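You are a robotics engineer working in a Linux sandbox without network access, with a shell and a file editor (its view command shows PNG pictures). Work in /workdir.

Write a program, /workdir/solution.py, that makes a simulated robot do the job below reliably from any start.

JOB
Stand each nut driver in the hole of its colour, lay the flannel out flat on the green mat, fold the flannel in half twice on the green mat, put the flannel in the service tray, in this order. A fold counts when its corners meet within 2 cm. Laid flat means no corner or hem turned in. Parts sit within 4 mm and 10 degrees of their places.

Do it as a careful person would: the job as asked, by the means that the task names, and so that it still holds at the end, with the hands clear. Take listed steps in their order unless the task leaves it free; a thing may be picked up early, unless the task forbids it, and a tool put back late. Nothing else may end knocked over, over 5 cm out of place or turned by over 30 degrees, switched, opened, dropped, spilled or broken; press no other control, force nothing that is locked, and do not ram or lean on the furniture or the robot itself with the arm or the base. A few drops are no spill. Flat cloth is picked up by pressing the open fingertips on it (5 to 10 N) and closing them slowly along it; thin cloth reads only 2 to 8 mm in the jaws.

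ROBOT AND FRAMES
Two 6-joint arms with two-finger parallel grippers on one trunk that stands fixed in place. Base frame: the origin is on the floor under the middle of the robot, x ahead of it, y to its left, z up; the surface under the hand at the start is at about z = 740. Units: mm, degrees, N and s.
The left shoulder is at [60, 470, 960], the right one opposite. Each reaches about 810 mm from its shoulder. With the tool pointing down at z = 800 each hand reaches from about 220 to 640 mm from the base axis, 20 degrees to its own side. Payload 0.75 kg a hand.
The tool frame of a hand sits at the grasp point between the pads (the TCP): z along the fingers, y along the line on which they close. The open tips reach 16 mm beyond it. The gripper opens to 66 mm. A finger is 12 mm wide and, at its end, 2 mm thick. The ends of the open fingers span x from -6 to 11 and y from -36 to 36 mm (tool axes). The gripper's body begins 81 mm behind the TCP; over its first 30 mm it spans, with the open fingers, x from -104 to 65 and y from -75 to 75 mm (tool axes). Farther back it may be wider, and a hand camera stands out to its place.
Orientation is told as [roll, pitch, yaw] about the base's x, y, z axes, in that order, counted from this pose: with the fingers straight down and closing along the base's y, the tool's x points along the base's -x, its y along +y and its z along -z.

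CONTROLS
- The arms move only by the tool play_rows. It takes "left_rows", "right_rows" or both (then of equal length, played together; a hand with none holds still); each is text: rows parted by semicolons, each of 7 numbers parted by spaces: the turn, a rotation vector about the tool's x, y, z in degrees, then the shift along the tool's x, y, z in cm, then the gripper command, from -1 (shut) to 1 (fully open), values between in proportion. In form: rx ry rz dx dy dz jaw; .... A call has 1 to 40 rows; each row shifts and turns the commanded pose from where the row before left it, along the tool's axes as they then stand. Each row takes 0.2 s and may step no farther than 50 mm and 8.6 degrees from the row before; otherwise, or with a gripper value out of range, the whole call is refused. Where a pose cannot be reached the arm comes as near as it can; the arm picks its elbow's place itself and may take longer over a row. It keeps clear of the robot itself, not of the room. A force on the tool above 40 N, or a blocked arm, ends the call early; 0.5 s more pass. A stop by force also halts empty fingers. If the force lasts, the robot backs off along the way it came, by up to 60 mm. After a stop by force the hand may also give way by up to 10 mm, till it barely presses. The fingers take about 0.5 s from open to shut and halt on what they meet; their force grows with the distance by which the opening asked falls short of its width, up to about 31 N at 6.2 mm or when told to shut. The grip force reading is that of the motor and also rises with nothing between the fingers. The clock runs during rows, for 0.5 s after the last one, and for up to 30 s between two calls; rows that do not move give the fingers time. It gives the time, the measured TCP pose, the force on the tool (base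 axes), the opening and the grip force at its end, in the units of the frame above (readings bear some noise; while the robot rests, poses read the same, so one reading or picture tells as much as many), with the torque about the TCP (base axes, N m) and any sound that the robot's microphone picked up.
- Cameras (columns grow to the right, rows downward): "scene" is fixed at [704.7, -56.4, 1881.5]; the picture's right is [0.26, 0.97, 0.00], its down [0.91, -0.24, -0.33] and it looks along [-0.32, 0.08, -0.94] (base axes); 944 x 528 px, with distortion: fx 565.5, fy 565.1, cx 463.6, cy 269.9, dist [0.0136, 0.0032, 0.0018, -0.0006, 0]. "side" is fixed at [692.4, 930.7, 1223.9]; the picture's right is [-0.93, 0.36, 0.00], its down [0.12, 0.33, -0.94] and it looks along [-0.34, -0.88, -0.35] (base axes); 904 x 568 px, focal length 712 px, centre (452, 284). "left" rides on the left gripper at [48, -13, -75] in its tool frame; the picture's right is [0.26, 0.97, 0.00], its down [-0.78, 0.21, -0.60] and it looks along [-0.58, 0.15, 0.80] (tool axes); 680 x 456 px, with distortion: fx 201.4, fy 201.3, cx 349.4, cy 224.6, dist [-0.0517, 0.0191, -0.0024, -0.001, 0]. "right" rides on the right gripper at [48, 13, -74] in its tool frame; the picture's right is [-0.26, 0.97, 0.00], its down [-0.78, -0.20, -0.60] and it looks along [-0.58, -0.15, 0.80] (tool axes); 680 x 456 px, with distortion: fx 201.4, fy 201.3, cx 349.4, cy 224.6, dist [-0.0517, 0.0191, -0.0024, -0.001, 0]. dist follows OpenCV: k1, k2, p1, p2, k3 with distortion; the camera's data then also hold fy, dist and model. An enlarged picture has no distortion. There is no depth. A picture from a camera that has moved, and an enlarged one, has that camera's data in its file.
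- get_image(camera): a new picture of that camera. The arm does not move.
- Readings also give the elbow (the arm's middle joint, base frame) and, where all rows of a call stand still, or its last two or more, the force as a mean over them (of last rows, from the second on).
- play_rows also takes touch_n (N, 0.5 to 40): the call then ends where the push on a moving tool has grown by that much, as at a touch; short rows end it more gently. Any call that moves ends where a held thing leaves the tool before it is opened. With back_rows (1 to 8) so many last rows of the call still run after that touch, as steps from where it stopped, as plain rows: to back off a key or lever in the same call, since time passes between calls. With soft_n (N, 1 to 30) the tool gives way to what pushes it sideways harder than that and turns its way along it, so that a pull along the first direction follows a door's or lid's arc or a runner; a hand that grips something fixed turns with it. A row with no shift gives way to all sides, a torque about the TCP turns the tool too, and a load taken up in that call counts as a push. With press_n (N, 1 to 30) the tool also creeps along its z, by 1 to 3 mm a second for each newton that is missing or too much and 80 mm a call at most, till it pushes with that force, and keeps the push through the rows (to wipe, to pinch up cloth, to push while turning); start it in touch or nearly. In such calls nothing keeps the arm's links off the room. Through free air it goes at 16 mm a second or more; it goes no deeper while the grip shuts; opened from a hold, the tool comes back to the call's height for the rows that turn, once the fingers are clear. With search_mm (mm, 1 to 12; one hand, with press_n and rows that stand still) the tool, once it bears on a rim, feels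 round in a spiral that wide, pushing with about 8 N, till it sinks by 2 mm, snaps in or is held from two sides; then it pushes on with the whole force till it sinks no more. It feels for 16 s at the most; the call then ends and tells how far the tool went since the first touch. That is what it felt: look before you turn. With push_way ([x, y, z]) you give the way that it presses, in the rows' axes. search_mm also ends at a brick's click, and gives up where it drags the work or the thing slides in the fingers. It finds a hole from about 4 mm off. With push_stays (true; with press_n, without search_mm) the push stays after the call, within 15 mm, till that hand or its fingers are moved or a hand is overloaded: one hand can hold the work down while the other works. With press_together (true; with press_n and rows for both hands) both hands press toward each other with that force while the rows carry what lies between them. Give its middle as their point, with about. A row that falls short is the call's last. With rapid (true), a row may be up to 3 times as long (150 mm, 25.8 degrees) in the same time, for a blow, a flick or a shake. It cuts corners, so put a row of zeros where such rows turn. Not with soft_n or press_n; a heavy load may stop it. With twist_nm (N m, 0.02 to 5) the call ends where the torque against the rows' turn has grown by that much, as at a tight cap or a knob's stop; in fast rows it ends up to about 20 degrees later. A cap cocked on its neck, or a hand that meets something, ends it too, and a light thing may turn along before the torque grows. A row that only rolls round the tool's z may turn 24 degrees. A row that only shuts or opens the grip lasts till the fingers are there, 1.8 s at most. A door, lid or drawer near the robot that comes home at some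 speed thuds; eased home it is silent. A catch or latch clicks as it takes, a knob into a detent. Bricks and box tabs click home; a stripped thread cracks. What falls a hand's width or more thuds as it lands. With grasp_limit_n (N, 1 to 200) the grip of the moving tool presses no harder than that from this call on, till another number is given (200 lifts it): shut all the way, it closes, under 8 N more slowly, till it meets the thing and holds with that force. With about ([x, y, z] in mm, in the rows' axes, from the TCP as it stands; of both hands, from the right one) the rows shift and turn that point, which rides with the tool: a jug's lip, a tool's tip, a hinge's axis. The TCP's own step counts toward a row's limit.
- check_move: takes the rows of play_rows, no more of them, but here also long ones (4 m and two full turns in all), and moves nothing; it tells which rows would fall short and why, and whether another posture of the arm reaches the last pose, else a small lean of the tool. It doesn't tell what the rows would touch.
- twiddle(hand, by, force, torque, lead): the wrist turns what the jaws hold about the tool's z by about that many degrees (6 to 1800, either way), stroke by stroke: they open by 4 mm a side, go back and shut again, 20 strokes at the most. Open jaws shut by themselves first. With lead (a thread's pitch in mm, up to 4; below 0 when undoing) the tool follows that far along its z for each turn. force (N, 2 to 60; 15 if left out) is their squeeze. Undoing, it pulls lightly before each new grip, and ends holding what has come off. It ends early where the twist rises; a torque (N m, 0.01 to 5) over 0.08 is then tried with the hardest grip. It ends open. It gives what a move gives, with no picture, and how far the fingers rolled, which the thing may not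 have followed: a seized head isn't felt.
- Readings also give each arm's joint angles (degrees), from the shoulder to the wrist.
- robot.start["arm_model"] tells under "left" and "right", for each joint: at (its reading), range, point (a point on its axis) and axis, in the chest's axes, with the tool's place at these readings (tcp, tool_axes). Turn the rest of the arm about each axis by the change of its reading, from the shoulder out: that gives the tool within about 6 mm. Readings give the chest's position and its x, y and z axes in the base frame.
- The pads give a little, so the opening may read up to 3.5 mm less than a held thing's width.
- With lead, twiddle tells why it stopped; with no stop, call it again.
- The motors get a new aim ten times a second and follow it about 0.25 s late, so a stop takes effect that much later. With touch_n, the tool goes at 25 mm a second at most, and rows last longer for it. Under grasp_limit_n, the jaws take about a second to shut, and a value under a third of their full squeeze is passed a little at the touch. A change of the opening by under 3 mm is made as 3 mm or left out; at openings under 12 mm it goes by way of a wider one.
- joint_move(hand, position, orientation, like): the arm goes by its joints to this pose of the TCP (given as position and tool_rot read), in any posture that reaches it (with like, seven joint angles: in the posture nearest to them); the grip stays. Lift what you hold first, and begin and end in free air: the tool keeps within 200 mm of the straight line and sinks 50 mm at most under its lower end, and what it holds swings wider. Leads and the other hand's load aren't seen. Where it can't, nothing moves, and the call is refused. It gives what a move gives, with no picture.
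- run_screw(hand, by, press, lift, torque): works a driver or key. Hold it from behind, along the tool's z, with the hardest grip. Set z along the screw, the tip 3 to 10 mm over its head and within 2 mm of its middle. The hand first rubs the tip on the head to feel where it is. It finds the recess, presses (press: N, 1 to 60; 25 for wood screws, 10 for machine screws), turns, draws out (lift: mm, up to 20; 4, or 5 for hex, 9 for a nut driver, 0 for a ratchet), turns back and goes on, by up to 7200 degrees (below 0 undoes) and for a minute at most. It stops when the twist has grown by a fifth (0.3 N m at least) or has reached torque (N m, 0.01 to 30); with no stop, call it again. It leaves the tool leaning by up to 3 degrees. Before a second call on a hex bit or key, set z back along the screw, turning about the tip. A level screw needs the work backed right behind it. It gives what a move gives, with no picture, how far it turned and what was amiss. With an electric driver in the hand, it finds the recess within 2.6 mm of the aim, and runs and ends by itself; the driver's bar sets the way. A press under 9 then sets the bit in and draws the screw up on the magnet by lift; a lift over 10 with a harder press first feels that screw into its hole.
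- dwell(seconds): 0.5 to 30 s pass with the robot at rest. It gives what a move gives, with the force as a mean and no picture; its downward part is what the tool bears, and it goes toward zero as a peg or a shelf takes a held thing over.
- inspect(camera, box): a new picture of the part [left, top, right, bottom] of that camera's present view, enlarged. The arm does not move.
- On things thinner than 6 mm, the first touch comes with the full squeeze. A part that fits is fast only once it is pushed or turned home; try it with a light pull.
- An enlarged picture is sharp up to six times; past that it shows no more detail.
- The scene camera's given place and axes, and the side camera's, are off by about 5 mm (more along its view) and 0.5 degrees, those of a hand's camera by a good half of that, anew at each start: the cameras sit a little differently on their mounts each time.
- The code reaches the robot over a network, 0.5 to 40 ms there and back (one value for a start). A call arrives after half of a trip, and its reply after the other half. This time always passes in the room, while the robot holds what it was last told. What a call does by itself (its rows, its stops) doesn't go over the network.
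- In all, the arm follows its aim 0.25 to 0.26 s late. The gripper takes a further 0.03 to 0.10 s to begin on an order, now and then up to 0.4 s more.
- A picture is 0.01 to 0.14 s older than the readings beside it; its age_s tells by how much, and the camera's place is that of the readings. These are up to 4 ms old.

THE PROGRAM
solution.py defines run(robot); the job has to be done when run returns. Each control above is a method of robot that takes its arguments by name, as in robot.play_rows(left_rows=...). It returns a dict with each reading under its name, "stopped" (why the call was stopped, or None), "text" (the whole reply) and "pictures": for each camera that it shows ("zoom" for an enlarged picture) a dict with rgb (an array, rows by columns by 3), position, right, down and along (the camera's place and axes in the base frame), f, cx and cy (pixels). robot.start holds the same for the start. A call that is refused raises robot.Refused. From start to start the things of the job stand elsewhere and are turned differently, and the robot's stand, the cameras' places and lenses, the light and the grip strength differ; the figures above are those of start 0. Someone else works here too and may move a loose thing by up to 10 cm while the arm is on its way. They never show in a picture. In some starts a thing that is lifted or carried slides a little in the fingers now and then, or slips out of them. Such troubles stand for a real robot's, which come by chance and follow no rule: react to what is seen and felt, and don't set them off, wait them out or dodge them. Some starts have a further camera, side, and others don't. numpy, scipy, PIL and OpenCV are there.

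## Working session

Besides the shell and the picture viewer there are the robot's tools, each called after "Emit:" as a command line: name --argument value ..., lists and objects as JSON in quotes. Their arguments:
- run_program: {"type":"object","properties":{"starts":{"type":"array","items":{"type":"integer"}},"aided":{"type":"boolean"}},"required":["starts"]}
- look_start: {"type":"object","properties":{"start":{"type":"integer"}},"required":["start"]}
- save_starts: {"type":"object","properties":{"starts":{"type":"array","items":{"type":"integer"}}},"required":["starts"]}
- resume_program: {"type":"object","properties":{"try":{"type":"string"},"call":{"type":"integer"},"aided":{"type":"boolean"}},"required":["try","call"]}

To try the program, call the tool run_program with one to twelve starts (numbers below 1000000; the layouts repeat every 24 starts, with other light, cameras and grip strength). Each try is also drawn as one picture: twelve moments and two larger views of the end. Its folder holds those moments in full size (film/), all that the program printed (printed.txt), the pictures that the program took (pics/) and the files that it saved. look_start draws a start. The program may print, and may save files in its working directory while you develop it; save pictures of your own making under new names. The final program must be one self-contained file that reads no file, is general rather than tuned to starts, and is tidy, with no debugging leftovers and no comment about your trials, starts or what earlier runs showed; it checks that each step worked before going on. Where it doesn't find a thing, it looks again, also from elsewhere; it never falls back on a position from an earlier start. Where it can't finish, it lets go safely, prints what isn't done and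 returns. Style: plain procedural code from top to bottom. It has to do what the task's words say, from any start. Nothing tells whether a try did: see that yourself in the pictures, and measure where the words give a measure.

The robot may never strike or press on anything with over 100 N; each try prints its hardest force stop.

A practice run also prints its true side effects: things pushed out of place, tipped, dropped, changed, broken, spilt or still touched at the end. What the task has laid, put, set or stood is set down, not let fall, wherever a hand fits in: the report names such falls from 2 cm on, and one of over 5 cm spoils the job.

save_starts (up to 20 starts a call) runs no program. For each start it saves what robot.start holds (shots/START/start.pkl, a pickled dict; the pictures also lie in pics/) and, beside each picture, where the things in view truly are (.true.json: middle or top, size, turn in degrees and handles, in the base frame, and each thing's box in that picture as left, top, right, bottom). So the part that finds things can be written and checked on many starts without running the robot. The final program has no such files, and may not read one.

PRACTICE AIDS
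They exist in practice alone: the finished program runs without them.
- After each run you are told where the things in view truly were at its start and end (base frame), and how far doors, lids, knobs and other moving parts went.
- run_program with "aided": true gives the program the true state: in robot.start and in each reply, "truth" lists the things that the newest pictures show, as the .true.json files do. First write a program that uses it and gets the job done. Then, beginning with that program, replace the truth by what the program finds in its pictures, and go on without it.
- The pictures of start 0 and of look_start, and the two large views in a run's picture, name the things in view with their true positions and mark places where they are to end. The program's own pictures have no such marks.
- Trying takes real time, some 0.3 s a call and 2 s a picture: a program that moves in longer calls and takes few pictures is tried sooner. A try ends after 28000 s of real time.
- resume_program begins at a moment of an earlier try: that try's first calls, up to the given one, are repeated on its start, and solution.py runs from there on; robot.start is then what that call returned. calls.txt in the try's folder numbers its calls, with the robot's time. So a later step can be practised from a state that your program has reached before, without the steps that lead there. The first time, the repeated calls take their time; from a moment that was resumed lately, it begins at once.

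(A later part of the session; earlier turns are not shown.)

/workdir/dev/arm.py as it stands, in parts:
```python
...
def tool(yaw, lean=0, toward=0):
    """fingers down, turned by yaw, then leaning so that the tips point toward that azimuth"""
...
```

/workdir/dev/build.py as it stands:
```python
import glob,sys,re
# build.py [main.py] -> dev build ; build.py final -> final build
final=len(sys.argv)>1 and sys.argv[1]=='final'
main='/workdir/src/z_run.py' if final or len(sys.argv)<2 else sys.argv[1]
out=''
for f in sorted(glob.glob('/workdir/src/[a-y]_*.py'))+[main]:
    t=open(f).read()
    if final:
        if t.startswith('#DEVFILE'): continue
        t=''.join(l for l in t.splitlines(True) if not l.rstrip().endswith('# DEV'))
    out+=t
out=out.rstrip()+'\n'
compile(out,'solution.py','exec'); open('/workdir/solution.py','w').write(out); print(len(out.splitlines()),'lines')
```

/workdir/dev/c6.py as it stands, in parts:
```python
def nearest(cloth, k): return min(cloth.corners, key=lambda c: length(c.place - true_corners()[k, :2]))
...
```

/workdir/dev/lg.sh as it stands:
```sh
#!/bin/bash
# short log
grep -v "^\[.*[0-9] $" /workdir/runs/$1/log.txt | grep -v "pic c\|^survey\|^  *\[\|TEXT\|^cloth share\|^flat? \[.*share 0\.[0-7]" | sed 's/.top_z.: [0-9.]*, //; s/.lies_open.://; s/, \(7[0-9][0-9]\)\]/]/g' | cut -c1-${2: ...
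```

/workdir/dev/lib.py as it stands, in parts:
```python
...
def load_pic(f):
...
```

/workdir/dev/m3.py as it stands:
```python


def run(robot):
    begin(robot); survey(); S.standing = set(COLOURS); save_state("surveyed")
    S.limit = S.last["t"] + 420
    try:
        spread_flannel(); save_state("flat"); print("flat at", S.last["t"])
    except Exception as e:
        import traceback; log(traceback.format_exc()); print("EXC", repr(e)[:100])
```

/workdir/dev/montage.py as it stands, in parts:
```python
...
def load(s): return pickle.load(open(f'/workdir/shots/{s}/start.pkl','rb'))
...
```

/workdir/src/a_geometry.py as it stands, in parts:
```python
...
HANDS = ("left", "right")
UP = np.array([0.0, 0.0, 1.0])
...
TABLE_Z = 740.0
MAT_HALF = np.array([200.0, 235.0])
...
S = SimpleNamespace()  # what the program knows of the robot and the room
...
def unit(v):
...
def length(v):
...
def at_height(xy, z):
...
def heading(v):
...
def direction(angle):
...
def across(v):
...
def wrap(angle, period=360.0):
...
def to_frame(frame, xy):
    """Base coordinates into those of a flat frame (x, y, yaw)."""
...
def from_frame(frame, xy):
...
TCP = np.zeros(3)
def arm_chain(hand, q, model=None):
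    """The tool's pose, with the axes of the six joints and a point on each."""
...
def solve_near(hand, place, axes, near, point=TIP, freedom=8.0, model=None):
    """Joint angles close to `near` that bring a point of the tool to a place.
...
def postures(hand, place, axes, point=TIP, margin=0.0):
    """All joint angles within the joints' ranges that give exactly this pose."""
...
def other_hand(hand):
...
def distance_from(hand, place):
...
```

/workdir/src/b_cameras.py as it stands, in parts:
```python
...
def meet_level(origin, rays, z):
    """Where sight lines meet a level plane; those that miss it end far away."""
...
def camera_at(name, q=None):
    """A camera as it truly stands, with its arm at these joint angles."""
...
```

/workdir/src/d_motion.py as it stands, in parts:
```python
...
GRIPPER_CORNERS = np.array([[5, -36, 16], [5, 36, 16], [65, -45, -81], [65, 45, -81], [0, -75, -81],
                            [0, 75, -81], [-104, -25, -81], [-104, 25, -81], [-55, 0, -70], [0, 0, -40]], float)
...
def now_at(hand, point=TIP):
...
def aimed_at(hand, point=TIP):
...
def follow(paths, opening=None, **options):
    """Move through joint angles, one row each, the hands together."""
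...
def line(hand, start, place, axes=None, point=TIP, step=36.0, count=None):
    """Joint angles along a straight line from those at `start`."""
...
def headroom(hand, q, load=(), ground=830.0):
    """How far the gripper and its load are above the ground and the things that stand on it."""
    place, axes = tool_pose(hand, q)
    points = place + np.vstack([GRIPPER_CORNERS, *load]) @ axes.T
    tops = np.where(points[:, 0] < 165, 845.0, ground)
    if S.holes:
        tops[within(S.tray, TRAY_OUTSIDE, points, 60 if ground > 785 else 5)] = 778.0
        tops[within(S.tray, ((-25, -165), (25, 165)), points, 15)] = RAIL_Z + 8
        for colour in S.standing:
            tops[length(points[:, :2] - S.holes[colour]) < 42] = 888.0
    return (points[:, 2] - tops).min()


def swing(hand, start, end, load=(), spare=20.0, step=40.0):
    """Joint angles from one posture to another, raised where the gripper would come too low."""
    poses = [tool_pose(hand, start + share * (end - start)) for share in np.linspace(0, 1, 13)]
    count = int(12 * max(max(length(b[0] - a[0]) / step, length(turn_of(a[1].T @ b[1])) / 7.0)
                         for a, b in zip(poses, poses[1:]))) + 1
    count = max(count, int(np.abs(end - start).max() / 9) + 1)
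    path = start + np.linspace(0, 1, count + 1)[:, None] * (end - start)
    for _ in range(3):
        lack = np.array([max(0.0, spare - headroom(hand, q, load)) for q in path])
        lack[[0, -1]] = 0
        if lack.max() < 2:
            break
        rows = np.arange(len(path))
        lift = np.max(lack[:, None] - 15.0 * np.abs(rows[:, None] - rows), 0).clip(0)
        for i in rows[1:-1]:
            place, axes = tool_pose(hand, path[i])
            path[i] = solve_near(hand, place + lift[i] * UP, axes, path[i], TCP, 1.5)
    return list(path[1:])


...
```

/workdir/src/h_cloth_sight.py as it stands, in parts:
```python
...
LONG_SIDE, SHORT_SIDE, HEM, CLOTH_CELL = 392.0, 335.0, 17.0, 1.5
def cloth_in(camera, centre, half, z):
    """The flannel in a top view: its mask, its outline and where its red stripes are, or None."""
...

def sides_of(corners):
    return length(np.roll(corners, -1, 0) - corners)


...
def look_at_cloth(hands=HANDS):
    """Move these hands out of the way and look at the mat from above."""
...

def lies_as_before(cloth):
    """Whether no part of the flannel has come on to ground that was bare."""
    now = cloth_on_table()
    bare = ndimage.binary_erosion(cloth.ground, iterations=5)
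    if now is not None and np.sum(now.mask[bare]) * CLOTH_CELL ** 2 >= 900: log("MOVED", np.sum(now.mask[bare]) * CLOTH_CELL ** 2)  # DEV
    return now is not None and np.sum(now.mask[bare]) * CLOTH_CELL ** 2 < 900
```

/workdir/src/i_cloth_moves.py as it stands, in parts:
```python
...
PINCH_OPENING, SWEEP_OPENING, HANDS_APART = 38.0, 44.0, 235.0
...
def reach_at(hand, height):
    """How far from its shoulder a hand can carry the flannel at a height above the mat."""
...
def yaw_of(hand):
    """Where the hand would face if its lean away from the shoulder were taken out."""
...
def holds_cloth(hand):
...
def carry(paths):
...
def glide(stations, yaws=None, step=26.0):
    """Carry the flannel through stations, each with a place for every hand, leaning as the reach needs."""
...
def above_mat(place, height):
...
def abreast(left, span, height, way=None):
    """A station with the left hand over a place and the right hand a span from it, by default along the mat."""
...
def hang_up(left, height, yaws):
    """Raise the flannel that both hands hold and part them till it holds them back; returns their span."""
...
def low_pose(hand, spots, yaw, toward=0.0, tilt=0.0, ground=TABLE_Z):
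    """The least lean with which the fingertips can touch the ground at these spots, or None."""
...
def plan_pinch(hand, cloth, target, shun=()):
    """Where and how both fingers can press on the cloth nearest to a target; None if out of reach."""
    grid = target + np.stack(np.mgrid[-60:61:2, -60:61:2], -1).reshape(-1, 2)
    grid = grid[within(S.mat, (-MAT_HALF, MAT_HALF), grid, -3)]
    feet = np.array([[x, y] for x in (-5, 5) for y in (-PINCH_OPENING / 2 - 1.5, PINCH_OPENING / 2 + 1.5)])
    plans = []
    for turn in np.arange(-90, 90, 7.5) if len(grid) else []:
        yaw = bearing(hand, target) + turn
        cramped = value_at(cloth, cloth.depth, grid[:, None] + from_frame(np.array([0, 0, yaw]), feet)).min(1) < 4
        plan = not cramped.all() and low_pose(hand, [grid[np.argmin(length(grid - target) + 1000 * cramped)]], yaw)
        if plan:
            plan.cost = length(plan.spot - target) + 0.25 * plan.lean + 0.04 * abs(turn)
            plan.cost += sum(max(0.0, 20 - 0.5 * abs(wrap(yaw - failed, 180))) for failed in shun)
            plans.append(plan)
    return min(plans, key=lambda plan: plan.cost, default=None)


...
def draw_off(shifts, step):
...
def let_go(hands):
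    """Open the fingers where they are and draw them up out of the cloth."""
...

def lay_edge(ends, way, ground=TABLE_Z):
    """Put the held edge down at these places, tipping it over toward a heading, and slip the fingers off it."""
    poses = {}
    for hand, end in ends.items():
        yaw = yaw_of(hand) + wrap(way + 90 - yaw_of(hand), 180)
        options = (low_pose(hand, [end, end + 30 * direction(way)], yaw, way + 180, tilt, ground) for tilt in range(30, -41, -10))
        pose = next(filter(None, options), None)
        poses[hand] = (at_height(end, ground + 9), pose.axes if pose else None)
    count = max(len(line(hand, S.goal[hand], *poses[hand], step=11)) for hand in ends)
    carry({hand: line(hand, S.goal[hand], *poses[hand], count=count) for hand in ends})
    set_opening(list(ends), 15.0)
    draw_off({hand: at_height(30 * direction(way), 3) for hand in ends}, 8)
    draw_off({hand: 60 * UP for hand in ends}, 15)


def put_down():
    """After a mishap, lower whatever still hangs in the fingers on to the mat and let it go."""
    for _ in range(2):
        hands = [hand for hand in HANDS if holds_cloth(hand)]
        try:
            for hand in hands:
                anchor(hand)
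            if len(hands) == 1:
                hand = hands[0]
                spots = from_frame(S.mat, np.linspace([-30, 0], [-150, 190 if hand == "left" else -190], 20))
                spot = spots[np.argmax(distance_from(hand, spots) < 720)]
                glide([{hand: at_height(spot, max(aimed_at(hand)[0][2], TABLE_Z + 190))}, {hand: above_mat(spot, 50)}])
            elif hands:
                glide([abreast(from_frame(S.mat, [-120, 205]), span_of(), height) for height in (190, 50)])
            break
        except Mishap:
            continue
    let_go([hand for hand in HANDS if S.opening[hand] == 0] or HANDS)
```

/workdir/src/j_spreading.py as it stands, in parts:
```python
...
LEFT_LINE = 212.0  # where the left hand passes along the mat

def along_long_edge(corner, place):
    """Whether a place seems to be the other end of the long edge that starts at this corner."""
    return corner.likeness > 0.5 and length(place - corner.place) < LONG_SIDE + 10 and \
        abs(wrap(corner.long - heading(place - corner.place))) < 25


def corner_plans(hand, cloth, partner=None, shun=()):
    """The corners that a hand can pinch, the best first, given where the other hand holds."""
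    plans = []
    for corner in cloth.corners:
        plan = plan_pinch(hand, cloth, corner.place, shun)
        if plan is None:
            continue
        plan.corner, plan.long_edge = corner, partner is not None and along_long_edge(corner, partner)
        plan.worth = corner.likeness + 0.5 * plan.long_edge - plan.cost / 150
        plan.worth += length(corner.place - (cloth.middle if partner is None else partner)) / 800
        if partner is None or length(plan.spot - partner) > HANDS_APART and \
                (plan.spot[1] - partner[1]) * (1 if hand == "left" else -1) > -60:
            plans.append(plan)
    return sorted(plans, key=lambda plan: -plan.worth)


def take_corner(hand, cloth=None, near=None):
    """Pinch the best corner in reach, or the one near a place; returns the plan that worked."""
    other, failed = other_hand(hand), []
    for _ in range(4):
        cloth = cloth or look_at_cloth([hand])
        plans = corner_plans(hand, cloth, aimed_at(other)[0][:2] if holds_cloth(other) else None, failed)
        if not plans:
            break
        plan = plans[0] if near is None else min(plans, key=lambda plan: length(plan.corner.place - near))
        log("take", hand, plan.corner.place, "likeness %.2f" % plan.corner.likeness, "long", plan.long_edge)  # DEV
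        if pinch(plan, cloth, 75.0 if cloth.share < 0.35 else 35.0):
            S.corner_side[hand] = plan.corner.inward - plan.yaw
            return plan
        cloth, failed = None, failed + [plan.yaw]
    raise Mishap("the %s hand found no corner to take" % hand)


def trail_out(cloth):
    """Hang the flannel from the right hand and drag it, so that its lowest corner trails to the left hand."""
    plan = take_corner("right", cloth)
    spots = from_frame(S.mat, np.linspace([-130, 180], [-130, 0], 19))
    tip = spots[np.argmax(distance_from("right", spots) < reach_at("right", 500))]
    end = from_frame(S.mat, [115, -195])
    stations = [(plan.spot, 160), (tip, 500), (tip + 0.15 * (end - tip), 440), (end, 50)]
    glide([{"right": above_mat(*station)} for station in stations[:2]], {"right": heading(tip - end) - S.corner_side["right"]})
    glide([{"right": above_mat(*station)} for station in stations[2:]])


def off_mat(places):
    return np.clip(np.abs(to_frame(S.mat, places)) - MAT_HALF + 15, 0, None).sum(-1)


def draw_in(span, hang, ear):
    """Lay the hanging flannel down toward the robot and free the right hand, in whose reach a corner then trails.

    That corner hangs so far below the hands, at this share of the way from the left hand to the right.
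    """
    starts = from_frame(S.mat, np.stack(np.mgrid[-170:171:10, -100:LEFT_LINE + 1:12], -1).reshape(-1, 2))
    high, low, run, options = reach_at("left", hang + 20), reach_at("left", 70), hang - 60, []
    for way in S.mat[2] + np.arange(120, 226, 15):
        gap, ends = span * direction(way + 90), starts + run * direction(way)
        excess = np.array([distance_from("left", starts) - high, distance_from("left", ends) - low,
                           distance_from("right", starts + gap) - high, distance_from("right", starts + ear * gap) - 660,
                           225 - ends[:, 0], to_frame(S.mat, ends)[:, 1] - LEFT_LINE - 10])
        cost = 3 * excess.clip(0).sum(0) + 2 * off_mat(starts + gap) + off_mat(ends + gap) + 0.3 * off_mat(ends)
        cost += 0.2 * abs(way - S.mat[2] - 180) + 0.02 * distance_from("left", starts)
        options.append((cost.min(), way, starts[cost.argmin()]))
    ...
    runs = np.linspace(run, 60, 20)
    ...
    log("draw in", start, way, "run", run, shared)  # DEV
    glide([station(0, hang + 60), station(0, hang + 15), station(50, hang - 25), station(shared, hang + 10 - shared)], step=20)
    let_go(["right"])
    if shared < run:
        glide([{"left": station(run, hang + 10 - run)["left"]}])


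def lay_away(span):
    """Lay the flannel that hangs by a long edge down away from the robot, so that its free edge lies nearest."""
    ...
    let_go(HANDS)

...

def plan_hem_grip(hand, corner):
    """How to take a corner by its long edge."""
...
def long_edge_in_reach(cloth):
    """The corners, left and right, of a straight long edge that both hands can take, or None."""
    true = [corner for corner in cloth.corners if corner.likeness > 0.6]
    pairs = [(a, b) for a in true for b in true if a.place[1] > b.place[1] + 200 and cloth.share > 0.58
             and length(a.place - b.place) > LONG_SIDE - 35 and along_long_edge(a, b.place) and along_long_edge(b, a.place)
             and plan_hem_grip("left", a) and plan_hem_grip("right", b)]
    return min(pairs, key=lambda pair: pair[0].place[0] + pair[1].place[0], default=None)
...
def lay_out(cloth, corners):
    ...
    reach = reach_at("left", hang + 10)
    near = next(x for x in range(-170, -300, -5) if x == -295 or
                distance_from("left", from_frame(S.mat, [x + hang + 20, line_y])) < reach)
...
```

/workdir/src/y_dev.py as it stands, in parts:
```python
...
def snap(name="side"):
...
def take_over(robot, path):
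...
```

View /workdir/dev/v.jpg

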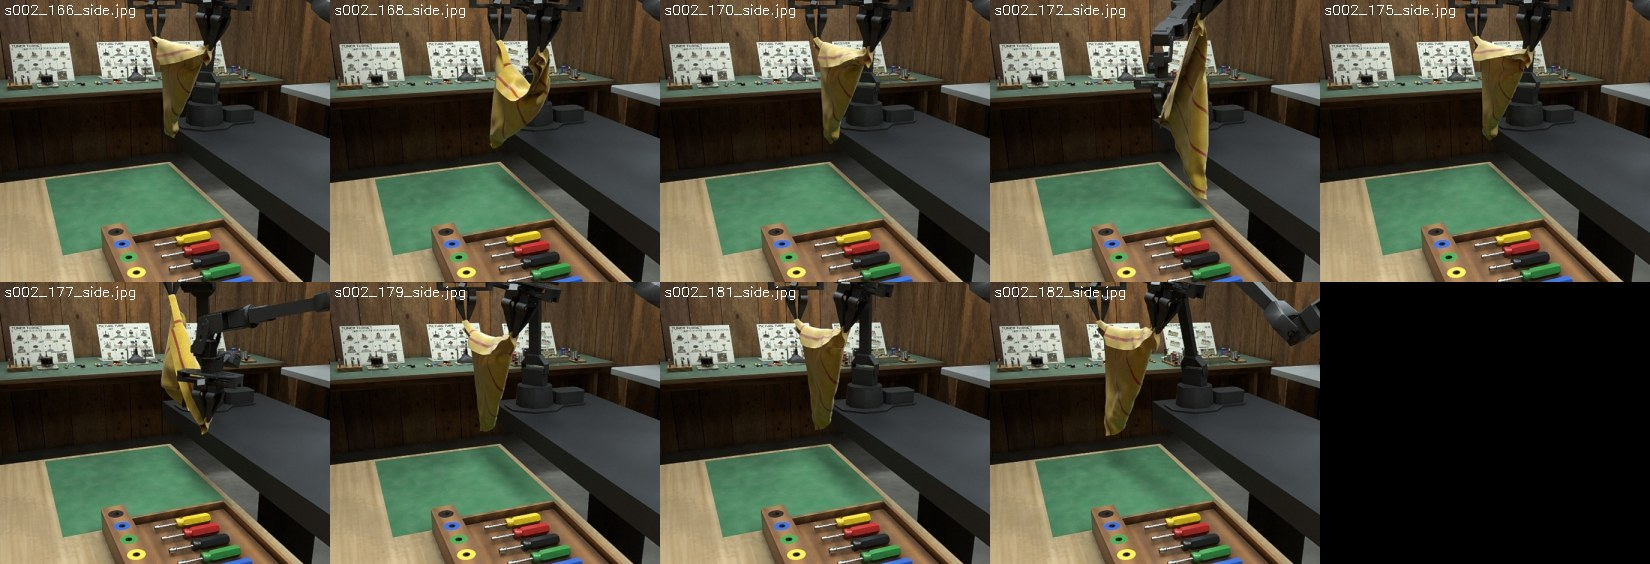

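```bash
cd /workdir
python3 - <<'EOF'
p='/workdir/src/d_motion.py'; t=open(p).read()
t=t.replace("tops = np.where(points[:, 0] < 165, 845.0, ground)","tops = np.where(points[:, 0] < 181, 864.0, ground)")
t=t.replace("""points, 60 if ground > 785 else 5)] = 778.0""","""points, 60 if ground > 785 else 0)] = 778.0 if ground > 730 else 765.0""")
open(p,'w').write(t)

p='/workdir/src/h_cloth_sight.py'; t=open(p).read()
t=t.replace('''def sides_of(corners):''','''def free_edge(cloth, start, end, hidden=0.0):
    """Whether the outline runs straight from one place to another, apart from a stretch hidden at the end."""
    first, last = (np.argmin(length(cloth.outline - place)) for place in (start, end))
    count = len(cloth.outline)
    arc = cloth.outline[(first + np.linspace(0, wrap(last - first, count), 60).astype(int)) % count]
    arc = arc[length(arc - end) >= hidden]
    return len(arc) > 20 and np.abs((arc - start) @ across(unit(arc[-1] - start))).max() < 20 and \\
        length(arc[-1] - end) < hidden + 30


def sides_of(corners):''')
open(p,'w').write(t)

p='/workdir/src/i_cloth_moves.py'; t=open(p).read()
a=t.index("def lay_edge("); b=t.index("def put_down(")
t=t[:a]+'''def lay_edge(ends, way, ground=TABLE_Z):
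    """Put the held edge down at these places, tipping it over toward a heading, and let it spring flat."""
    poses = {}
    for hand, end in ends.items():
        yaw = yaw_of(hand) + wrap(way + 90 - yaw_of(hand), 180)
        options = (low_pose(hand, [end[:2]], yaw, way + 180, tilt, ground + 12) for tilt in range(20, -41, -10))
        pose = next(filter(None, options), None)
        poses[hand] = (at_height(end, ground + 12), pose.axes if pose else None)
        log("lay edge", hand, end, pose and pose.lean, pose and pose.axes[:, 2] * 10)  # DEV
    count = max(len(line(hand, S.goal[hand], *poses[hand], step=11)) for hand in ends)
    carry({hand: line(hand, S.goal[hand], *poses[hand], count=count) for hand in ends})
    snap()  # DEV
    follow({hand: line(hand, S.goal[hand], poses[hand][0] + 12 * UP, count=4) for hand in ends}, [16, 32, 48, 64])
    draw_off({hand: 60 * UP for hand in ends}, 15)


'''+t[b:]
open(p,'w').write(t)

p='/workdir/src/j_spreading.py'; t=open(p).read()
a=t.index("def along_long_edge("); b=t.index("def take_corner(")
t=t[:a]+'''def along_long_edge(corner, place):
    """Whether the long edge that starts at this corner leads toward a place."""
    return corner.likeness > 0.5 and abs(wrap(corner.long - heading(place - corner.place))) < 25


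def corner_plans(hand, cloth, partner=None, shun=()):
    """The corners that a hand can pinch, the best first, given where the other hand holds.

    Best is one whose edge toward that hand lies free, for nothing can then drape over it.
    """
    plans = []
    for corner in cloth.corners:
        plan = plan_pinch(hand, cloth, corner.place, shun)
        if plan is None:
            continue
        plan.corner, plan.free, plan.long_edge = corner, False, False
        plan.worth = corner.likeness - plan.cost / 150
        if partner is None:
            plan.worth += length(corner.place - cloth.middle) / 800
        elif length(plan.spot - partner) > HANDS_APART and (plan.spot[1] - partner[1]) * (1 if hand == "left" else -1) > -60:
            apart = length(corner.place - partner)
            plan.free = apart < LONG_SIDE + 5 and free_edge(cloth, corner.place, partner, 90)
            plan.long_edge = plan.free and along_long_edge(corner, partner)
            plan.worth += apart / 200 if hand == "left" else 0.8 * plan.free + 0.4 * plan.long_edge - (apart > LONG_SIDE + 5)
        else:
            continue
        plans.append(plan)
    return sorted(plans, key=lambda plan: -plan.worth)


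'''+t[b:]
t=t.replace('''"long", plan.long_edge)  # DEV''','''"free", plan.free, "long", plan.long_edge)  # DEV''')
a=t.index("def trail_out("); b=t.index("def off_mat(")
t=t[:a]+'''def trail_out(cloth):
    """Hang the flannel from the right hand and drag it, so that its lowest corner trails to the left hand."""
    plan, hang = take_corner("right", cloth), 480.0
    spots = from_frame(S.mat, np.linspace([-50, 130], [-165, 220], 12))
    tip = spots[np.argmin(np.abs(distance_from("left", spots) - 570) + 5 * (275 - spots[:, 0]).clip(0))]
    way = unit(from_frame(S.mat, [130, -215]) - tip)
    for _ in range(3):
        run = min(hang - 45, length(from_frame(S.mat, [130, -215]) - tip))
        stations = [(aimed_at("right")[0], 160), (tip, hang + 20), (tip + 0.15 * run * way, hang - 40),
                    (tip + run * way, max(50.0, 1.2 * (hang - run)))]
        stations = [{"right": above_mat(*station)} for station in stations]
        glide(stations[:2], {"right": heading(-way) - S.corner_side["right"]})
        glide(stations[2:])
        cloth = look_at_cloth(["left"])
        if corner_plans("left", cloth, aimed_at("right")[0][:2]):
            break
        hang = length(cloth.outline - aimed_at("right")[0][:2]).max() - 15
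    return cloth


'''+t[b:]
t=t.replace("""225 - ends[:, 0], to_frame(S.mat, ends)[:, 1] - LEFT_LINE - 10])""","""260 - ends[:, 0], to_frame(S.mat, ends)[:, 1] - LEFT_LINE - 10])""")
t=t.replace("""        cost += 0.2 * abs(way - S.mat[2] - 180) + 0.02 * distance_from("left", starts)""","""        cost += 0.2 * abs(way - S.mat[2] - 180) + 0.3 * np.abs(to_frame(S.mat, ends)[:, 0] + 125)""")
a=t.index("def lay_away("); b=t.index("def plan_hem_grip(")
t=t[:a]+'''def near_line():
    """How far along the mat the hands can work nearest to the robot and the left shoulder."""
    xs = np.arange(-110.0, -176.0, -5.0)
    places = from_frame(S.mat, np.c_[xs, np.full(len(xs), LEFT_LINE)])
    return xs[np.argmin(np.abs(distance_from("left", places) - 600) + 5 * (285 - places[:, 0]).clip(0))]


def lay_away(span):
    """Lay the flannel that hangs by a long edge down away from the robot, so that its free edge lies nearest."""
    hang, near = SHORT_SIDE - 22, near_line()
    station = lambda x, height: abreast(from_frame(S.mat, [near + x, LEFT_LINE - 10]), span, height)
    stations = [station(x, hang + 15 - x) for x in range(50, 251, 20)]
    reach = reach_at("left", 150)
    glide([station(-5, hang + 35), station(5, hang + 5)] +
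          [each for each in stations if distance_from("left", each["left"]) < reach], step=18)
    let_go(HANDS)


def open_up(cloth):
    """Take the flannel by two corners and change grips till it can be laid down by a long edge."""
    pairs = [(a, b) for a in corner_plans("left", cloth) for b in corner_plans("right", cloth, a.spot)
             if b.free and min(a.corner.likeness, b.corner.likeness) > 0.6 and length(a.spot - b.spot) > 260]
    if pairs:
        take_corner("left", cloth, max(pairs, key=lambda pair: pair[0].worth + pair[1].worth)[0].corner.place)
        plan = take_corner("right")
    else:
        plan = take_corner("left", trail_out(cloth))
    for change in range(4):
        yaws = {hand: S.mat[2] + way - S.corner_side[hand] for hand, way in zip(HANDS, (-90, 90))}
        span = hang_up(from_frame(S.mat, [-100, LEFT_LINE - 10]), 400, yaws)
        snap()  # DEV
        if change == 3 or span < 400 and (plan.long_edge or span > SHORT_SIDE):
            return lay_away(span)
        if span < 400:
            draw_in(span, LONG_SIDE - 25, 0.0)
        else:
            draw_in(span, 240.0, 0.5)
        plan = take_corner("right")


'''+t[b:]
t=t.replace("""if a.place[1] > b.place[1] + 200 and cloth.share > 0.58
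             and length(a.place - b.place) > LONG_SIDE - 35 and along_long_edge(a, b.place) and along_long_edge(b, a.place)
             and plan_hem_grip("left", a) and plan_hem_grip("right", b)]""","""if a.place[1] > b.place[1] + 200 and cloth.share > 0.42
             and length(a.place - b.place) > LONG_SIDE - 35 and along_long_edge(a, b.place) and along_long_edge(b, a.place)
             and free_edge(cloth, a.place, b.place) and plan_hem_grip("left", a) and plan_hem_grip("right", b)]""")
t=t.replace("near = next(x for x in range(-170, -300, -5) if x == -295 or","near = next(x for x in range(-150, -300, -5) if x == -295 or")
open(p,'w').write(t)
EOF
python3 dev/build.py dev/m3.py && cat > dev/t16.py <<'EOF'
exec(open('/workdir/dev/lib.py').read())
log=lambda *a: None
for run,names in (("023_start0",[4,6,10,14,18,22,24]),("023_start1",[6,8,10,20,22,26,30]),("023_start2",[6,11,26]),("023_start14",[10,28,32,38])):
    vars(S).update(pickle.load(open(f'/workdir/runs/{run}/round0.pkl','rb')))
    for n in names:
        d=load_pic(f'/workdir/runs/{run}/c{n:03d}_scenez.pkl'); cloth=cloth_in(d.camera,S.mat[:2],MAT_HALF+130,TABLE_Z+3)
        tc=np.array([o for o in d.truth if o["name"]=="flannel" and "own_corners" in o][0]["own_corners"])[:,:2]
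        low=[h for h in HANDS if d.tool[h][0][2]<900]
        nm=lambda p:"%d(%d)"%(np.argmin(length(tc-p)),length(tc-p).min())
        t0=time.time()
        if low:
            pl=corner_plans(other_hand(low[0]),cloth,d.tool[low[0]][0][:2]); print(run,n,low,[(nm(p.corner.place),round(float(p.worth),2),int(p.free),int(p.long_edge),p.lean) for p in pl[:3]],"%.1fs"%(time.time()-t0))
        else:
            pr=long_edge_in_reach(cloth)
            pairs = [(nm(a.corner.place), nm(b.corner.place)) for a in corner_plans("left", cloth) for b in corner_plans("right", cloth, a.spot) if b.free and min(a.corner.likeness, b.corner.likeness) > 0.6 and length(a.spot - b.spot) > 260]
            print(run,n,pr and [nm(c.place) for c in pr],pairs,"%.1fs"%(time.time()-t0))
EOF
cd dev && python3 t16.py
```

```text
1915 lines
023_start0 4 ['right'] [('0(10)', 2.59, 0, 0, 0), ('1(100)', 2.04, 0, 0, 0), ('3(76)', 1.61, 0, 0, 20)] 0.2s
023_start0 6 ['left'] [('1(4)', 0.81, 0, 0, 0), ('2(3)', -0.41, 0, 0, 0), ('2(52)', -0.82, 0, 0, 0)] 0.4s
023_start0 10 None [] 0.9s
023_start0 14 None [('0(16)', '2(1)')] 1.2s
023_start0 18 ['left'] [('3(3)', 1.25, 1, 0, 0), ('2(141)', 0.63, 1, 0, 0), ('2(161)', 0.54, 1, 0, 0)] 0.4s
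023_start0 22 ['left'] [('3(4)', 1.39, 1, 0, 0), ('1(36)', 0.45, 0, 0, 0), ('2(6)', -1.09, 0, 0, 4)] 0.2s
023_start0 24 ['3(2)', '2(5)'] [('3(2)', '2(5)')] 0.5s
023_start1 6 ['right'] [('0(23)', 2.02, 0, 0, 16), ('0(57)', 1.89, 1, 0, 24)] 0.2s
023_start1 8 ['left'] [('1(10)', 1.07, 1, 0, 0), ('2(3)', -0.21, 0, 0, 0), ('2(57)', -1.14, 0, 0, 0)] 0.1s
023_start1 10 ['left'] [('3(15)', 1.03, 1, 0, 0), ('3(16)', 0.86, 1, 0, 0), ('1(19)', -0.13, 0, 0, 0)] 0.1s
023_start1 20 ['left'] [('2(2)', 0.81, 0, 0, 0), ('1(16)', -0.58, 0, 0, 0)] 0.1s
023_start1 22 None [] 0.4s
023_start1 26 ['left'] [('1(21)', 0.54, 0, 0, 0), ('2(1)', -0.99, 0, 0, 0), ('2(73)', -1.11, 0, 0, 0)] 0.1s
023_start1 30 None [] 0.2s
023_start2 6 ['right'] [] 0.2s
023_start2 11 ['right'] [] 0.2s
023_start2 26 ['right'] [('3(1)', 2.83, 0, 0, 40)] 0.2s
023_start14 10 ['left'] [('1(38)', 0.2, 0, 0, 0), ('1(60)', -0.12, 0, 0, 0), ('2(57)', -0.14, 0, 0, 0)] 0.4s
023_start14 28 ['right'] [('3(26)', 2.29, 0, 0, 0), ('0(5)', 2.14, 0, 0, 0), ('3(55)', 1.83, 0, 0, 0)] 0.2s
023_start14 32 None [('3(8)', '2(13)'), ('0(47)', '1(79)')] 0.7s
023_start14 38 None [('0(6)', '2(10)')] 0.9s
```

```bash
cd /workdir && python3 - <<'EOF'
p='/workdir/src/d_motion.py'; t=open(p).read()
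t=t.replace('''def swing(''','''def arms_apart(hand, q):
    """The width of the widest upright gap between this arm and the other one as it stands."""
    ways, spread = direction(np.arange(0, 360, 10.0)), []
    for arm, angles in ((hand, q), (other_hand(hand), S.reading[other_hand(hand)])):
        place, axes, _, joints = arm_chain(arm, angles)
        spread.append(((place + GRIPPER_CORNERS @ axes.T)[:, :2] @ ways, joints[:, :2] @ ways))
    return np.max(np.minimum(spread[0][0].min(0), spread[0][1].min(0) - 45) - np.maximum(spread[1][0].max(0), spread[1][1].max(0) + 45))


def swing(''')
open(p,'w').write(t)

p='/workdir/src/i_cloth_moves.py'; t=open(p).read()
t=t.replace('''        plan = not cramped.all() and low_pose(hand, [grid[np.argmin(length(grid - target) + 1000 * cramped)]], yaw)
        if plan:''','''        plan = not cramped.all() and low_pose(hand, [grid[np.argmin(length(grid - target) + 1000 * cramped)]], yaw)
        if plan and arms_apart(hand, plan.posture) > 38:''')
open(p,'w').write(t)

p='/workdir/src/h_cloth_sight.py'; t=open(p).read()
t=t.replace('''def lies_as_before(''','''def seen_at(hand):
    """Where a hand's fingertips seem to be on the mat, seen from above."""
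    eye = camera_at("scene")["position"]
    return meet_level(eye, unit(now_at(hand)[0] - eye), TABLE_Z + 3)[:2]


def lies_as_before(''')
open(p,'w').write(t)

p='/workdir/src/j_spreading.py'; t=open(p).read()
t=t.replace("""        elif length(plan.spot - partner) > HANDS_APART and (plan.spot[1] - partner[1]) * (1 if hand == "left" else -1) > -60:""","""        elif length(plan.spot - partner) > 170:""")
t=t.replace("""aimed_at(other)[0][:2] if holds_cloth(other) else None""","""seen_at(other) if holds_cloth(other) else None""")
t=t.replace("""if corner_plans("left", cloth, aimed_at("right")[0][:2]):""","""if corner_plans("left", cloth, seen_at("right")):""")
t=t.replace("plan.free = apart < LONG_SIDE + 5 and","plan.free = apart < LONG_SIDE + 15 and").replace("- (apart > LONG_SIDE + 5)","- (apart > LONG_SIDE + 15)")
t=t.replace("hang - 60, []","hang - 35, []").replace("draw_in(span, 240.0, 0.5)","draw_in(span, 285.0, 0.5)")
t=t.replace("station(50, hang - 25), station(shared, hang + 10 - shared)], step=20)","station(60, hang - 25), station(shared, hang + 25 - shared)], step=20)")
t=t.replace("""station(run, hang + 10 - run)["left"]""","""station(run, hang + 25 - run)["left"]""")
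a=t.index("def near_line("); b=t.index("def open_up(")
t=t[:a]+'''def handover_spot():
    """A spot toward the mat's near left corner that the left hand reaches with ease."""
    spots = from_frame(S.mat, np.linspace([-60, 140], [-170, 215], 23))
    return spots[np.argmin(np.abs(distance_from("left", spots) - 570) + 5 * (290 - spots[:, 0]).clip(0))]


def lay_away(span):
    """Lay the flannel that hangs by a long edge down away from the robot, so that its free edge lies nearest."""
    hang, (near, side) = SHORT_SIDE - 22, to_frame(S.mat, handover_spot())
    station = lambda x, height: abreast(from_frame(S.mat, [min(near, -95) + x, np.clip(side, 180, 195)]), span, height)
    stations = [station(x, hang + 15 - x) for x in range(50, 251, 20)]
    reach = reach_at("left", 150)
    glide([station(-5, hang + 35), station(5, hang + 5)] +
          [each for each in stations if distance_from("left", each["left"]) < reach], step=18)
    let_go(HANDS)


'''+t[b:]
t=t.replace("""    plan, hang = take_corner("right", cloth), 480.0
    spots = from_frame(S.mat, np.linspace([-50, 130], [-165, 220], 12))
    tip = spots[np.argmin(np.abs(distance_from("left", spots) - 570) + 5 * (275 - spots[:, 0]).clip(0))]
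""","""    take_corner("right", cloth)
    tip, hang = handover_spot(), 480.0
""")
open(p,'w').write(t)
p='/workdir/dev/t16.py'; t=open(p).read()
t=t.replace("        t0=time.time()\n","        t0=time.time(); S.reading={h:solve_near(h,*d.tool[h],min(postures(h,*d.tool[h],TCP),key=lambda q:abs(q[3])),TCP) for h in HANDS}\n").replace("d.tool[low[0]][0][:2]","seen_at(low[0])")
open(p,'w').write(t)
EOF
python3 dev/build.py dev/m3.py && cd dev && python3 t16.py | grep left
```

```text
1928 lines
023_start0 6 ['left'] [('3(3)', 1.29, 1, 0, 0), ('1(4)', 0.81, 0, 0, 0), ('2(3)', -0.41, 0, 0, 0)] 0.4s
023_start0 18 ['left'] [('3(3)', 1.25, 1, 0, 0), ('2(141)', 0.63, 1, 0, 0), ('2(161)', 0.54, 1, 0, 0)] 0.4s
023_start0 22 ['left'] [('3(4)', 1.39, 1, 0, 0), ('1(36)', 0.45, 0, 0, 0), ('2(6)', -1.09, 0, 0, 4)] 0.2s
023_start1 8 ['left'] [('1(10)', 1.07, 1, 0, 0), ('2(3)', -0.21, 0, 0, 0), ('2(57)', -1.14, 0, 0, 0)] 0.1s
023_start1 10 ['left'] [('3(15)', 1.03, 1, 0, 0), ('3(16)', 0.86, 1, 0, 0), ('1(19)', -0.13, 0, 0, 0)] 0.2s
023_start1 20 ['left'] [('2(2)', 0.81, 0, 0, 0), ('1(16)', -0.58, 0, 0, 0)] 0.1s
023_start1 26 ['left'] [('1(21)', 0.54, 0, 0, 0), ('2(1)', -0.99, 0, 0, 0), ('2(73)', -1.11, 0, 0, 0)] 0.1s
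023_start14 10 ['left'] [('3(4)', 1.22, 1, 0, 40), ('1(38)', 0.2, 0, 0, 0), ('1(60)', -0.12, 0, 0, 0)] 0.4s
```

```bash
cd /workdir && sed -i 's/S.last\["t"\] + 420/S.last["t"] + 330/' dev/m3.py && python3 dev/build.py dev/m3.py
```

```text
1928 lines
```

Emit:
run_program --starts '[0,3,7,10,14]' --aided true

```text
start 0: the program ran to its end; ended at 408 s after 213 calls; force stops 0; side effects: none; picture: runs/025_start0/film.png
truly, at the start (base frame, mm): service tray middle [413.0, 282.0, 769.0], turned -90.0 degrees; red nut driver middle [393.0, 213.0, 756.0], turned -90.0 degrees; orange nut driver middle [393.0, 397.0, 756.0], turned -90.0 degrees; yellow nut driver middle [393.0, 167.0, 756.0], turned -90.0 degrees; green nut driver middle [393.0, 305.0, 756.0], turned -90.0 degrees; blue nut driver middle [394.0, 351.0, 756.0], turned -90.0 degrees; black nut driver middle [393.0, 259.0, 756.0], turned -90.0 degrees; flannel middle [411.0, -124.0, 763.0], its own corners [[483.0, -144.0, 743.0], [396.0, -236.0, 744.0], [305.0, -163.0, 741.0], [476.0, -35.0, 741.0]], 19% lying open; green mat top [440.0, -128.0, 740.0], turned -90.0 degrees; service tray top [392.0, 282.0, 746.0], turned -90.0 degrees
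truly, at the end (base frame, mm): service tray middle [413.0, 282.0, 769.0], turned -90.0 degrees; red nut driver middle [393.0, 213.0, 756.0], turned -90.0 degrees; orange nut driver middle [393.0, 397.0, 756.0], turned -90.0 degrees; yellow nut driver middle [393.0, 167.0, 756.0], turned -90.0 degrees; green nut driver middle [393.0, 305.0, 756.0], turned -90.0 degrees; blue nut driver middle [394.0, 351.0, 756.0], turned -90.0 degrees; black nut driver middle [393.0, 259.0, 756.0], turned -90.0 degrees; flannel middle [510.0, -113.0, 747.0], its own corners [[602.0, -273.0, 744.0], [657.0, 67.0, 741.0], [391.0, 61.0, 741.0], [406.0, -300.0, 742.0]], 73% lying open; green mat top [440.0, -128.0, 740.0], turned -90.0 degrees; service tray top [392.0, 282.0, 746.0], turned -90.0 degrees; folded blue work t-shirt middle [463.0, 621.0, 769.0], turned -89.0 degrees; folded blue work t-shirt middle [480.0, 626.0, 749.0], turned -91.0 degrees
EXC Trouble('the flannel could not be laid flat')

start 3: the program ran to its end; ended at 431 s after 225 calls; force stops 0; side effects: none; picture: runs/025_start3/film.png
truly, at the start (base frame, mm): service tray middle [463.0, 332.0, 769.0], turned -90.0 degrees; red nut driver middle [444.0, 263.0, 756.0], turned -90.0 degrees; orange nut driver middle [443.0, 447.0, 756.0], turned -90.0 degrees; yellow nut driver middle [443.0, 217.0, 756.0], turned -90.0 degrees; green nut driver middle [443.0, 355.0, 756.0], turned -90.0 degrees; blue nut driver middle [444.0, 401.0, 756.0], turned -90.0 degrees; black nut driver middle [443.0, 309.0, 756.0], turned -90.0 degrees; flannel middle [478.0, -79.0, 763.0], its own corners [[552.0, -91.0, 741.0], [474.0, -187.0, 743.0], [370.0, -134.0, 741.0], [547.0, 18.0, 741.0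]], 20% lying open; green mat top [490.0, -78.0, 740.0], turned -90.0 degrees; service tray top [442.0, 332.0, 746.0], turned -90.0 degrees
truly, at the end (base frame, mm): service tray middle [463.0, 332.0, 769.0], turned -90.0 degrees; red nut driver middle [444.0, 263.0, 756.0], turned -90.0 degrees; orange nut driver middle [443.0, 447.0, 756.0], turned -90.0 degrees; yellow nut driver middle [443.0, 217.0, 756.0], turned -90.0 degrees; green nut driver middle [443.0, 355.0, 756.0], turned -90.0 degrees; blue nut driver middle [444.0, 401.0, 756.0], turned -90.0 degrees; black nut driver middle [443.0, 309.0, 756.0], turned -90.0 degrees; flannel middle [604.0, -55.0, 750.0], its own corners [[706.0, 63.0, 741.0], [631.0, -240.0, 741.0], [416.0, -183.0, 748.0], [602.0, 95.0, 745.0]], 59% lying open; green mat top [490.0, -78.0, 740.0], turned -90.0 degrees; service tray top [442.0, 332.0, 746.0], turned -90.0 degrees; folded blue work t-shirt middle [514.0, 671.0, 769.0], turned -89.0 degrees; folded blue work t-shirt middle [531.0, 676.0, 749.0], turned -91.0 degrees
EXC Trouble('the flannel could not be laid flat')

start 7: the program ran to its end; ended at 488 s after 260 calls; force stops 0; side effects: none; picture: runs/025_start7/film.png
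truly, at the start (base frame, mm): service tray middle [563.0, 232.0, 769.0], turned -90.0 degrees; red nut driver middle [544.0, 163.0, 756.0], turned -90.0 degrees; orange nut driver middle [543.0, 347.0, 756.0], turned -90.0 degrees; yellow nut driver middle [543.0, 117.0, 756.0], turned -90.0 degrees; green nut driver middle [543.0, 255.0, 756.0], turned -90.0 degrees; blue nut driver middle [544.0, 301.0, 756.0], turned -90.0 degrees; black nut driver middle [543.0, 209.0, 756.0], turned -90.0 degrees; flannel middle [482.0, -147.0, 761.0], its own corners [[569.0, -154.0, 754.0], [513.0, -261.0, 742.0], [412.0, -246.0, 741.0], [516.0, -48.0, 741.0]], 21% lying open; green mat top [590.0, -178.0, 740.0], turned -90.0 degrees; service tray top [542.0, 232.0, 746.0], turned -90.0 degrees
truly, at the end (base frame, mm): service tray middle [563.0, 232.0, 769.0], turned -90.0 degrees; red nut driver middle [544.0, 163.0, 756.0], turned -90.0 degrees; orange nut driver middle [543.0, 347.0, 756.0], turned -90.0 degrees; yellow nut driver middle [543.0, 117.0, 756.0], turned -90.0 degrees; green nut driver middle [543.0, 255.0, 756.0], turned -90.0 degrees; blue nut driver middle [544.0, 301.0, 756.0], turned -90.0 degrees; black nut driver middle [543.0, 209.0, 756.0], turned -90.0 degrees; flannel middle [628.0, -189.0, 748.0], its own corners [[605.0, -230.0, 741.0], [591.0, -354.0, 754.0], [445.0, -150.0, 741.0], [702.0, 14.0, 750.0]], 67% lying open; green mat top [590.0, -178.0, 740.0], turned -90.0 degrees; service tray top [542.0, 232.0, 746.0], turned -90.0 degrees; folded blue work t-shirt middle [614.0, 571.0, 769.0], turned -89.0 degrees
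EXC Trouble('the flannel could not be laid flat')

start 10: the program ran to its end; ended at 257 s after 142 calls; force stops 0; side effects: flannel is still touched; picture: runs/025_start10/film.png
truly, at the start (base frame, mm): service tray middle [463.0, 32.0, 769.0], turned -90.0 degrees; red nut driver middle [444.0, -37.0, 756.0], turned -90.0 degrees; orange nut driver middle [443.0, 147.0, 756.0], turned -90.0 degrees; yellow nut driver middle [443.0, -83.0, 756.0], turned -90.0 degrees; green nut driver middle [443.0, 55.0, 756.0], turned -90.0 degrees; blue nut driver middle [444.0, 101.0, 756.0], turned -90.0 degrees; black nut driver middle [443.0, 9.0, 756.0], turned -90.0 degrees; flannel middle [393.0, -332.0, 762.0], its own corners [[470.0, -333.0, 747.0], [412.0, -445.0, 743.0], [319.0, -423.0, 741.0], [443.0, -247.0, 754.0]], 19% lying open; green mat top [490.0, -378.0, 740.0], turned -90.0 degrees; service tray top [442.0, 32.0, 746.0], turned -90.0 degrees; folded blue work t-shirt middle [514.0, 371.0, 769.0], turned -89.0 degrees; folded blue work t-shirt middle [531.0, 376.0, 749.0], turned -91.0 degrees
truly, at the end (base frame, mm): service tray middle [462.0, 36.0, 769.0], turned -91.0 degrees; red nut driver middle [441.0, -32.0, 756.0], turned -91.0 degrees; orange nut driver middle [445.0, 152.0, 756.0], turned -91.0 degrees; yellow nut driver middle [440.0, -78.0, 756.0], turned -91.0 degrees; green nut driver middle [443.0, 60.0, 756.0], turned -91.0 degrees; blue nut driver middle [444.0, 106.0, 756.0], turned -91.0 degrees; black nut driver middle [442.0, 14.0, 756.0], turned -91.0 degrees; flannel middle [259.0, -191.0, 581.0], its own corners [[312.0, -225.0, 526.0], [220.0, -266.0, 354.0], [296.0, -168.0, 465.0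], [295.0, -147.0, 784.0]], 12% lying open; green mat top [490.0, -378.0, 740.0], turned -90.0 degrees; service tray top [441.0, 37.0, 746.0], turned -91.0 degrees
EXC Trouble('the flannel is not to be seen')

start 14: the program ran to its end; ended at 523 s after 268 calls; force stops 0; side effects: none; picture: runs/025_start14/film.png
truly, at the start (base frame, mm): service tray middle [363.0, 432.0, 769.0], turned -90.0 degrees; red nut driver middle [344.0, 363.0, 756.0], turned -90.0 degrees; orange nut driver middle [343.0, 547.0, 756.0], turned -90.0 degrees; yellow nut driver middle [343.0, 317.0, 756.0], turned -90.0 degrees; green nut driver middle [343.0, 455.0, 756.0], turned -90.0 degrees; blue nut driver middle [344.0, 501.0, 756.0], turned -90.0 degrees; black nut driver middle [343.0, 409.0, 756.0], turned -90.0 degrees; flannel middle [311.0, 74.0, 761.0], its own corners [[391.0, 57.0, 741.0], [316.0, -38.0, 742.0], [217.0, -1.0, 741.0], [365.0, 175.0, 741.0]], 20% lying open; green mat top [390.0, 22.0, 740.0], turned -90.0 degrees; service tray top [342.0, 432.0, 746.0], turned -90.0 degrees
truly, at the end (base frame, mm): service tray middle [363.0, 432.0, 769.0], turned -90.0 degrees; red nut driver middle [344.0, 363.0, 756.0], turned -90.0 degrees; orange nut driver middle [343.0, 547.0, 756.0], turned -90.0 degrees; yellow nut driver middle [343.0, 317.0, 756.0], turned -90.0 degrees; green nut driver middle [343.0, 455.0, 756.0], turned -90.0 degrees; blue nut driver middle [344.0, 501.0, 756.0], turned -90.0 degrees; black nut driver middle [343.0, 409.0, 756.0], turned -90.0 degrees; flannel middle [525.0, 9.0, 751.0], its own corners [[514.0, 185.0, 744.0], [461.0, -56.0, 743.0], [608.0, -198.0, 741.0], [460.0, 30.0, 756.0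]], 28% lying open; green mat top [390.0, 22.0, 740.0], turned -90.0 degrees; service tray top [342.0, 432.0, 746.0], turned -90.0 degrees; folded blue work t-shirt middle [414.0, 771.0, 769.0], turned -89.0 degrees; folded blue work t-shirt middle [431.0, 776.0, 749.0], turned -91.0 degrees
EXC Trouble('the flannel could not be laid flat')
```

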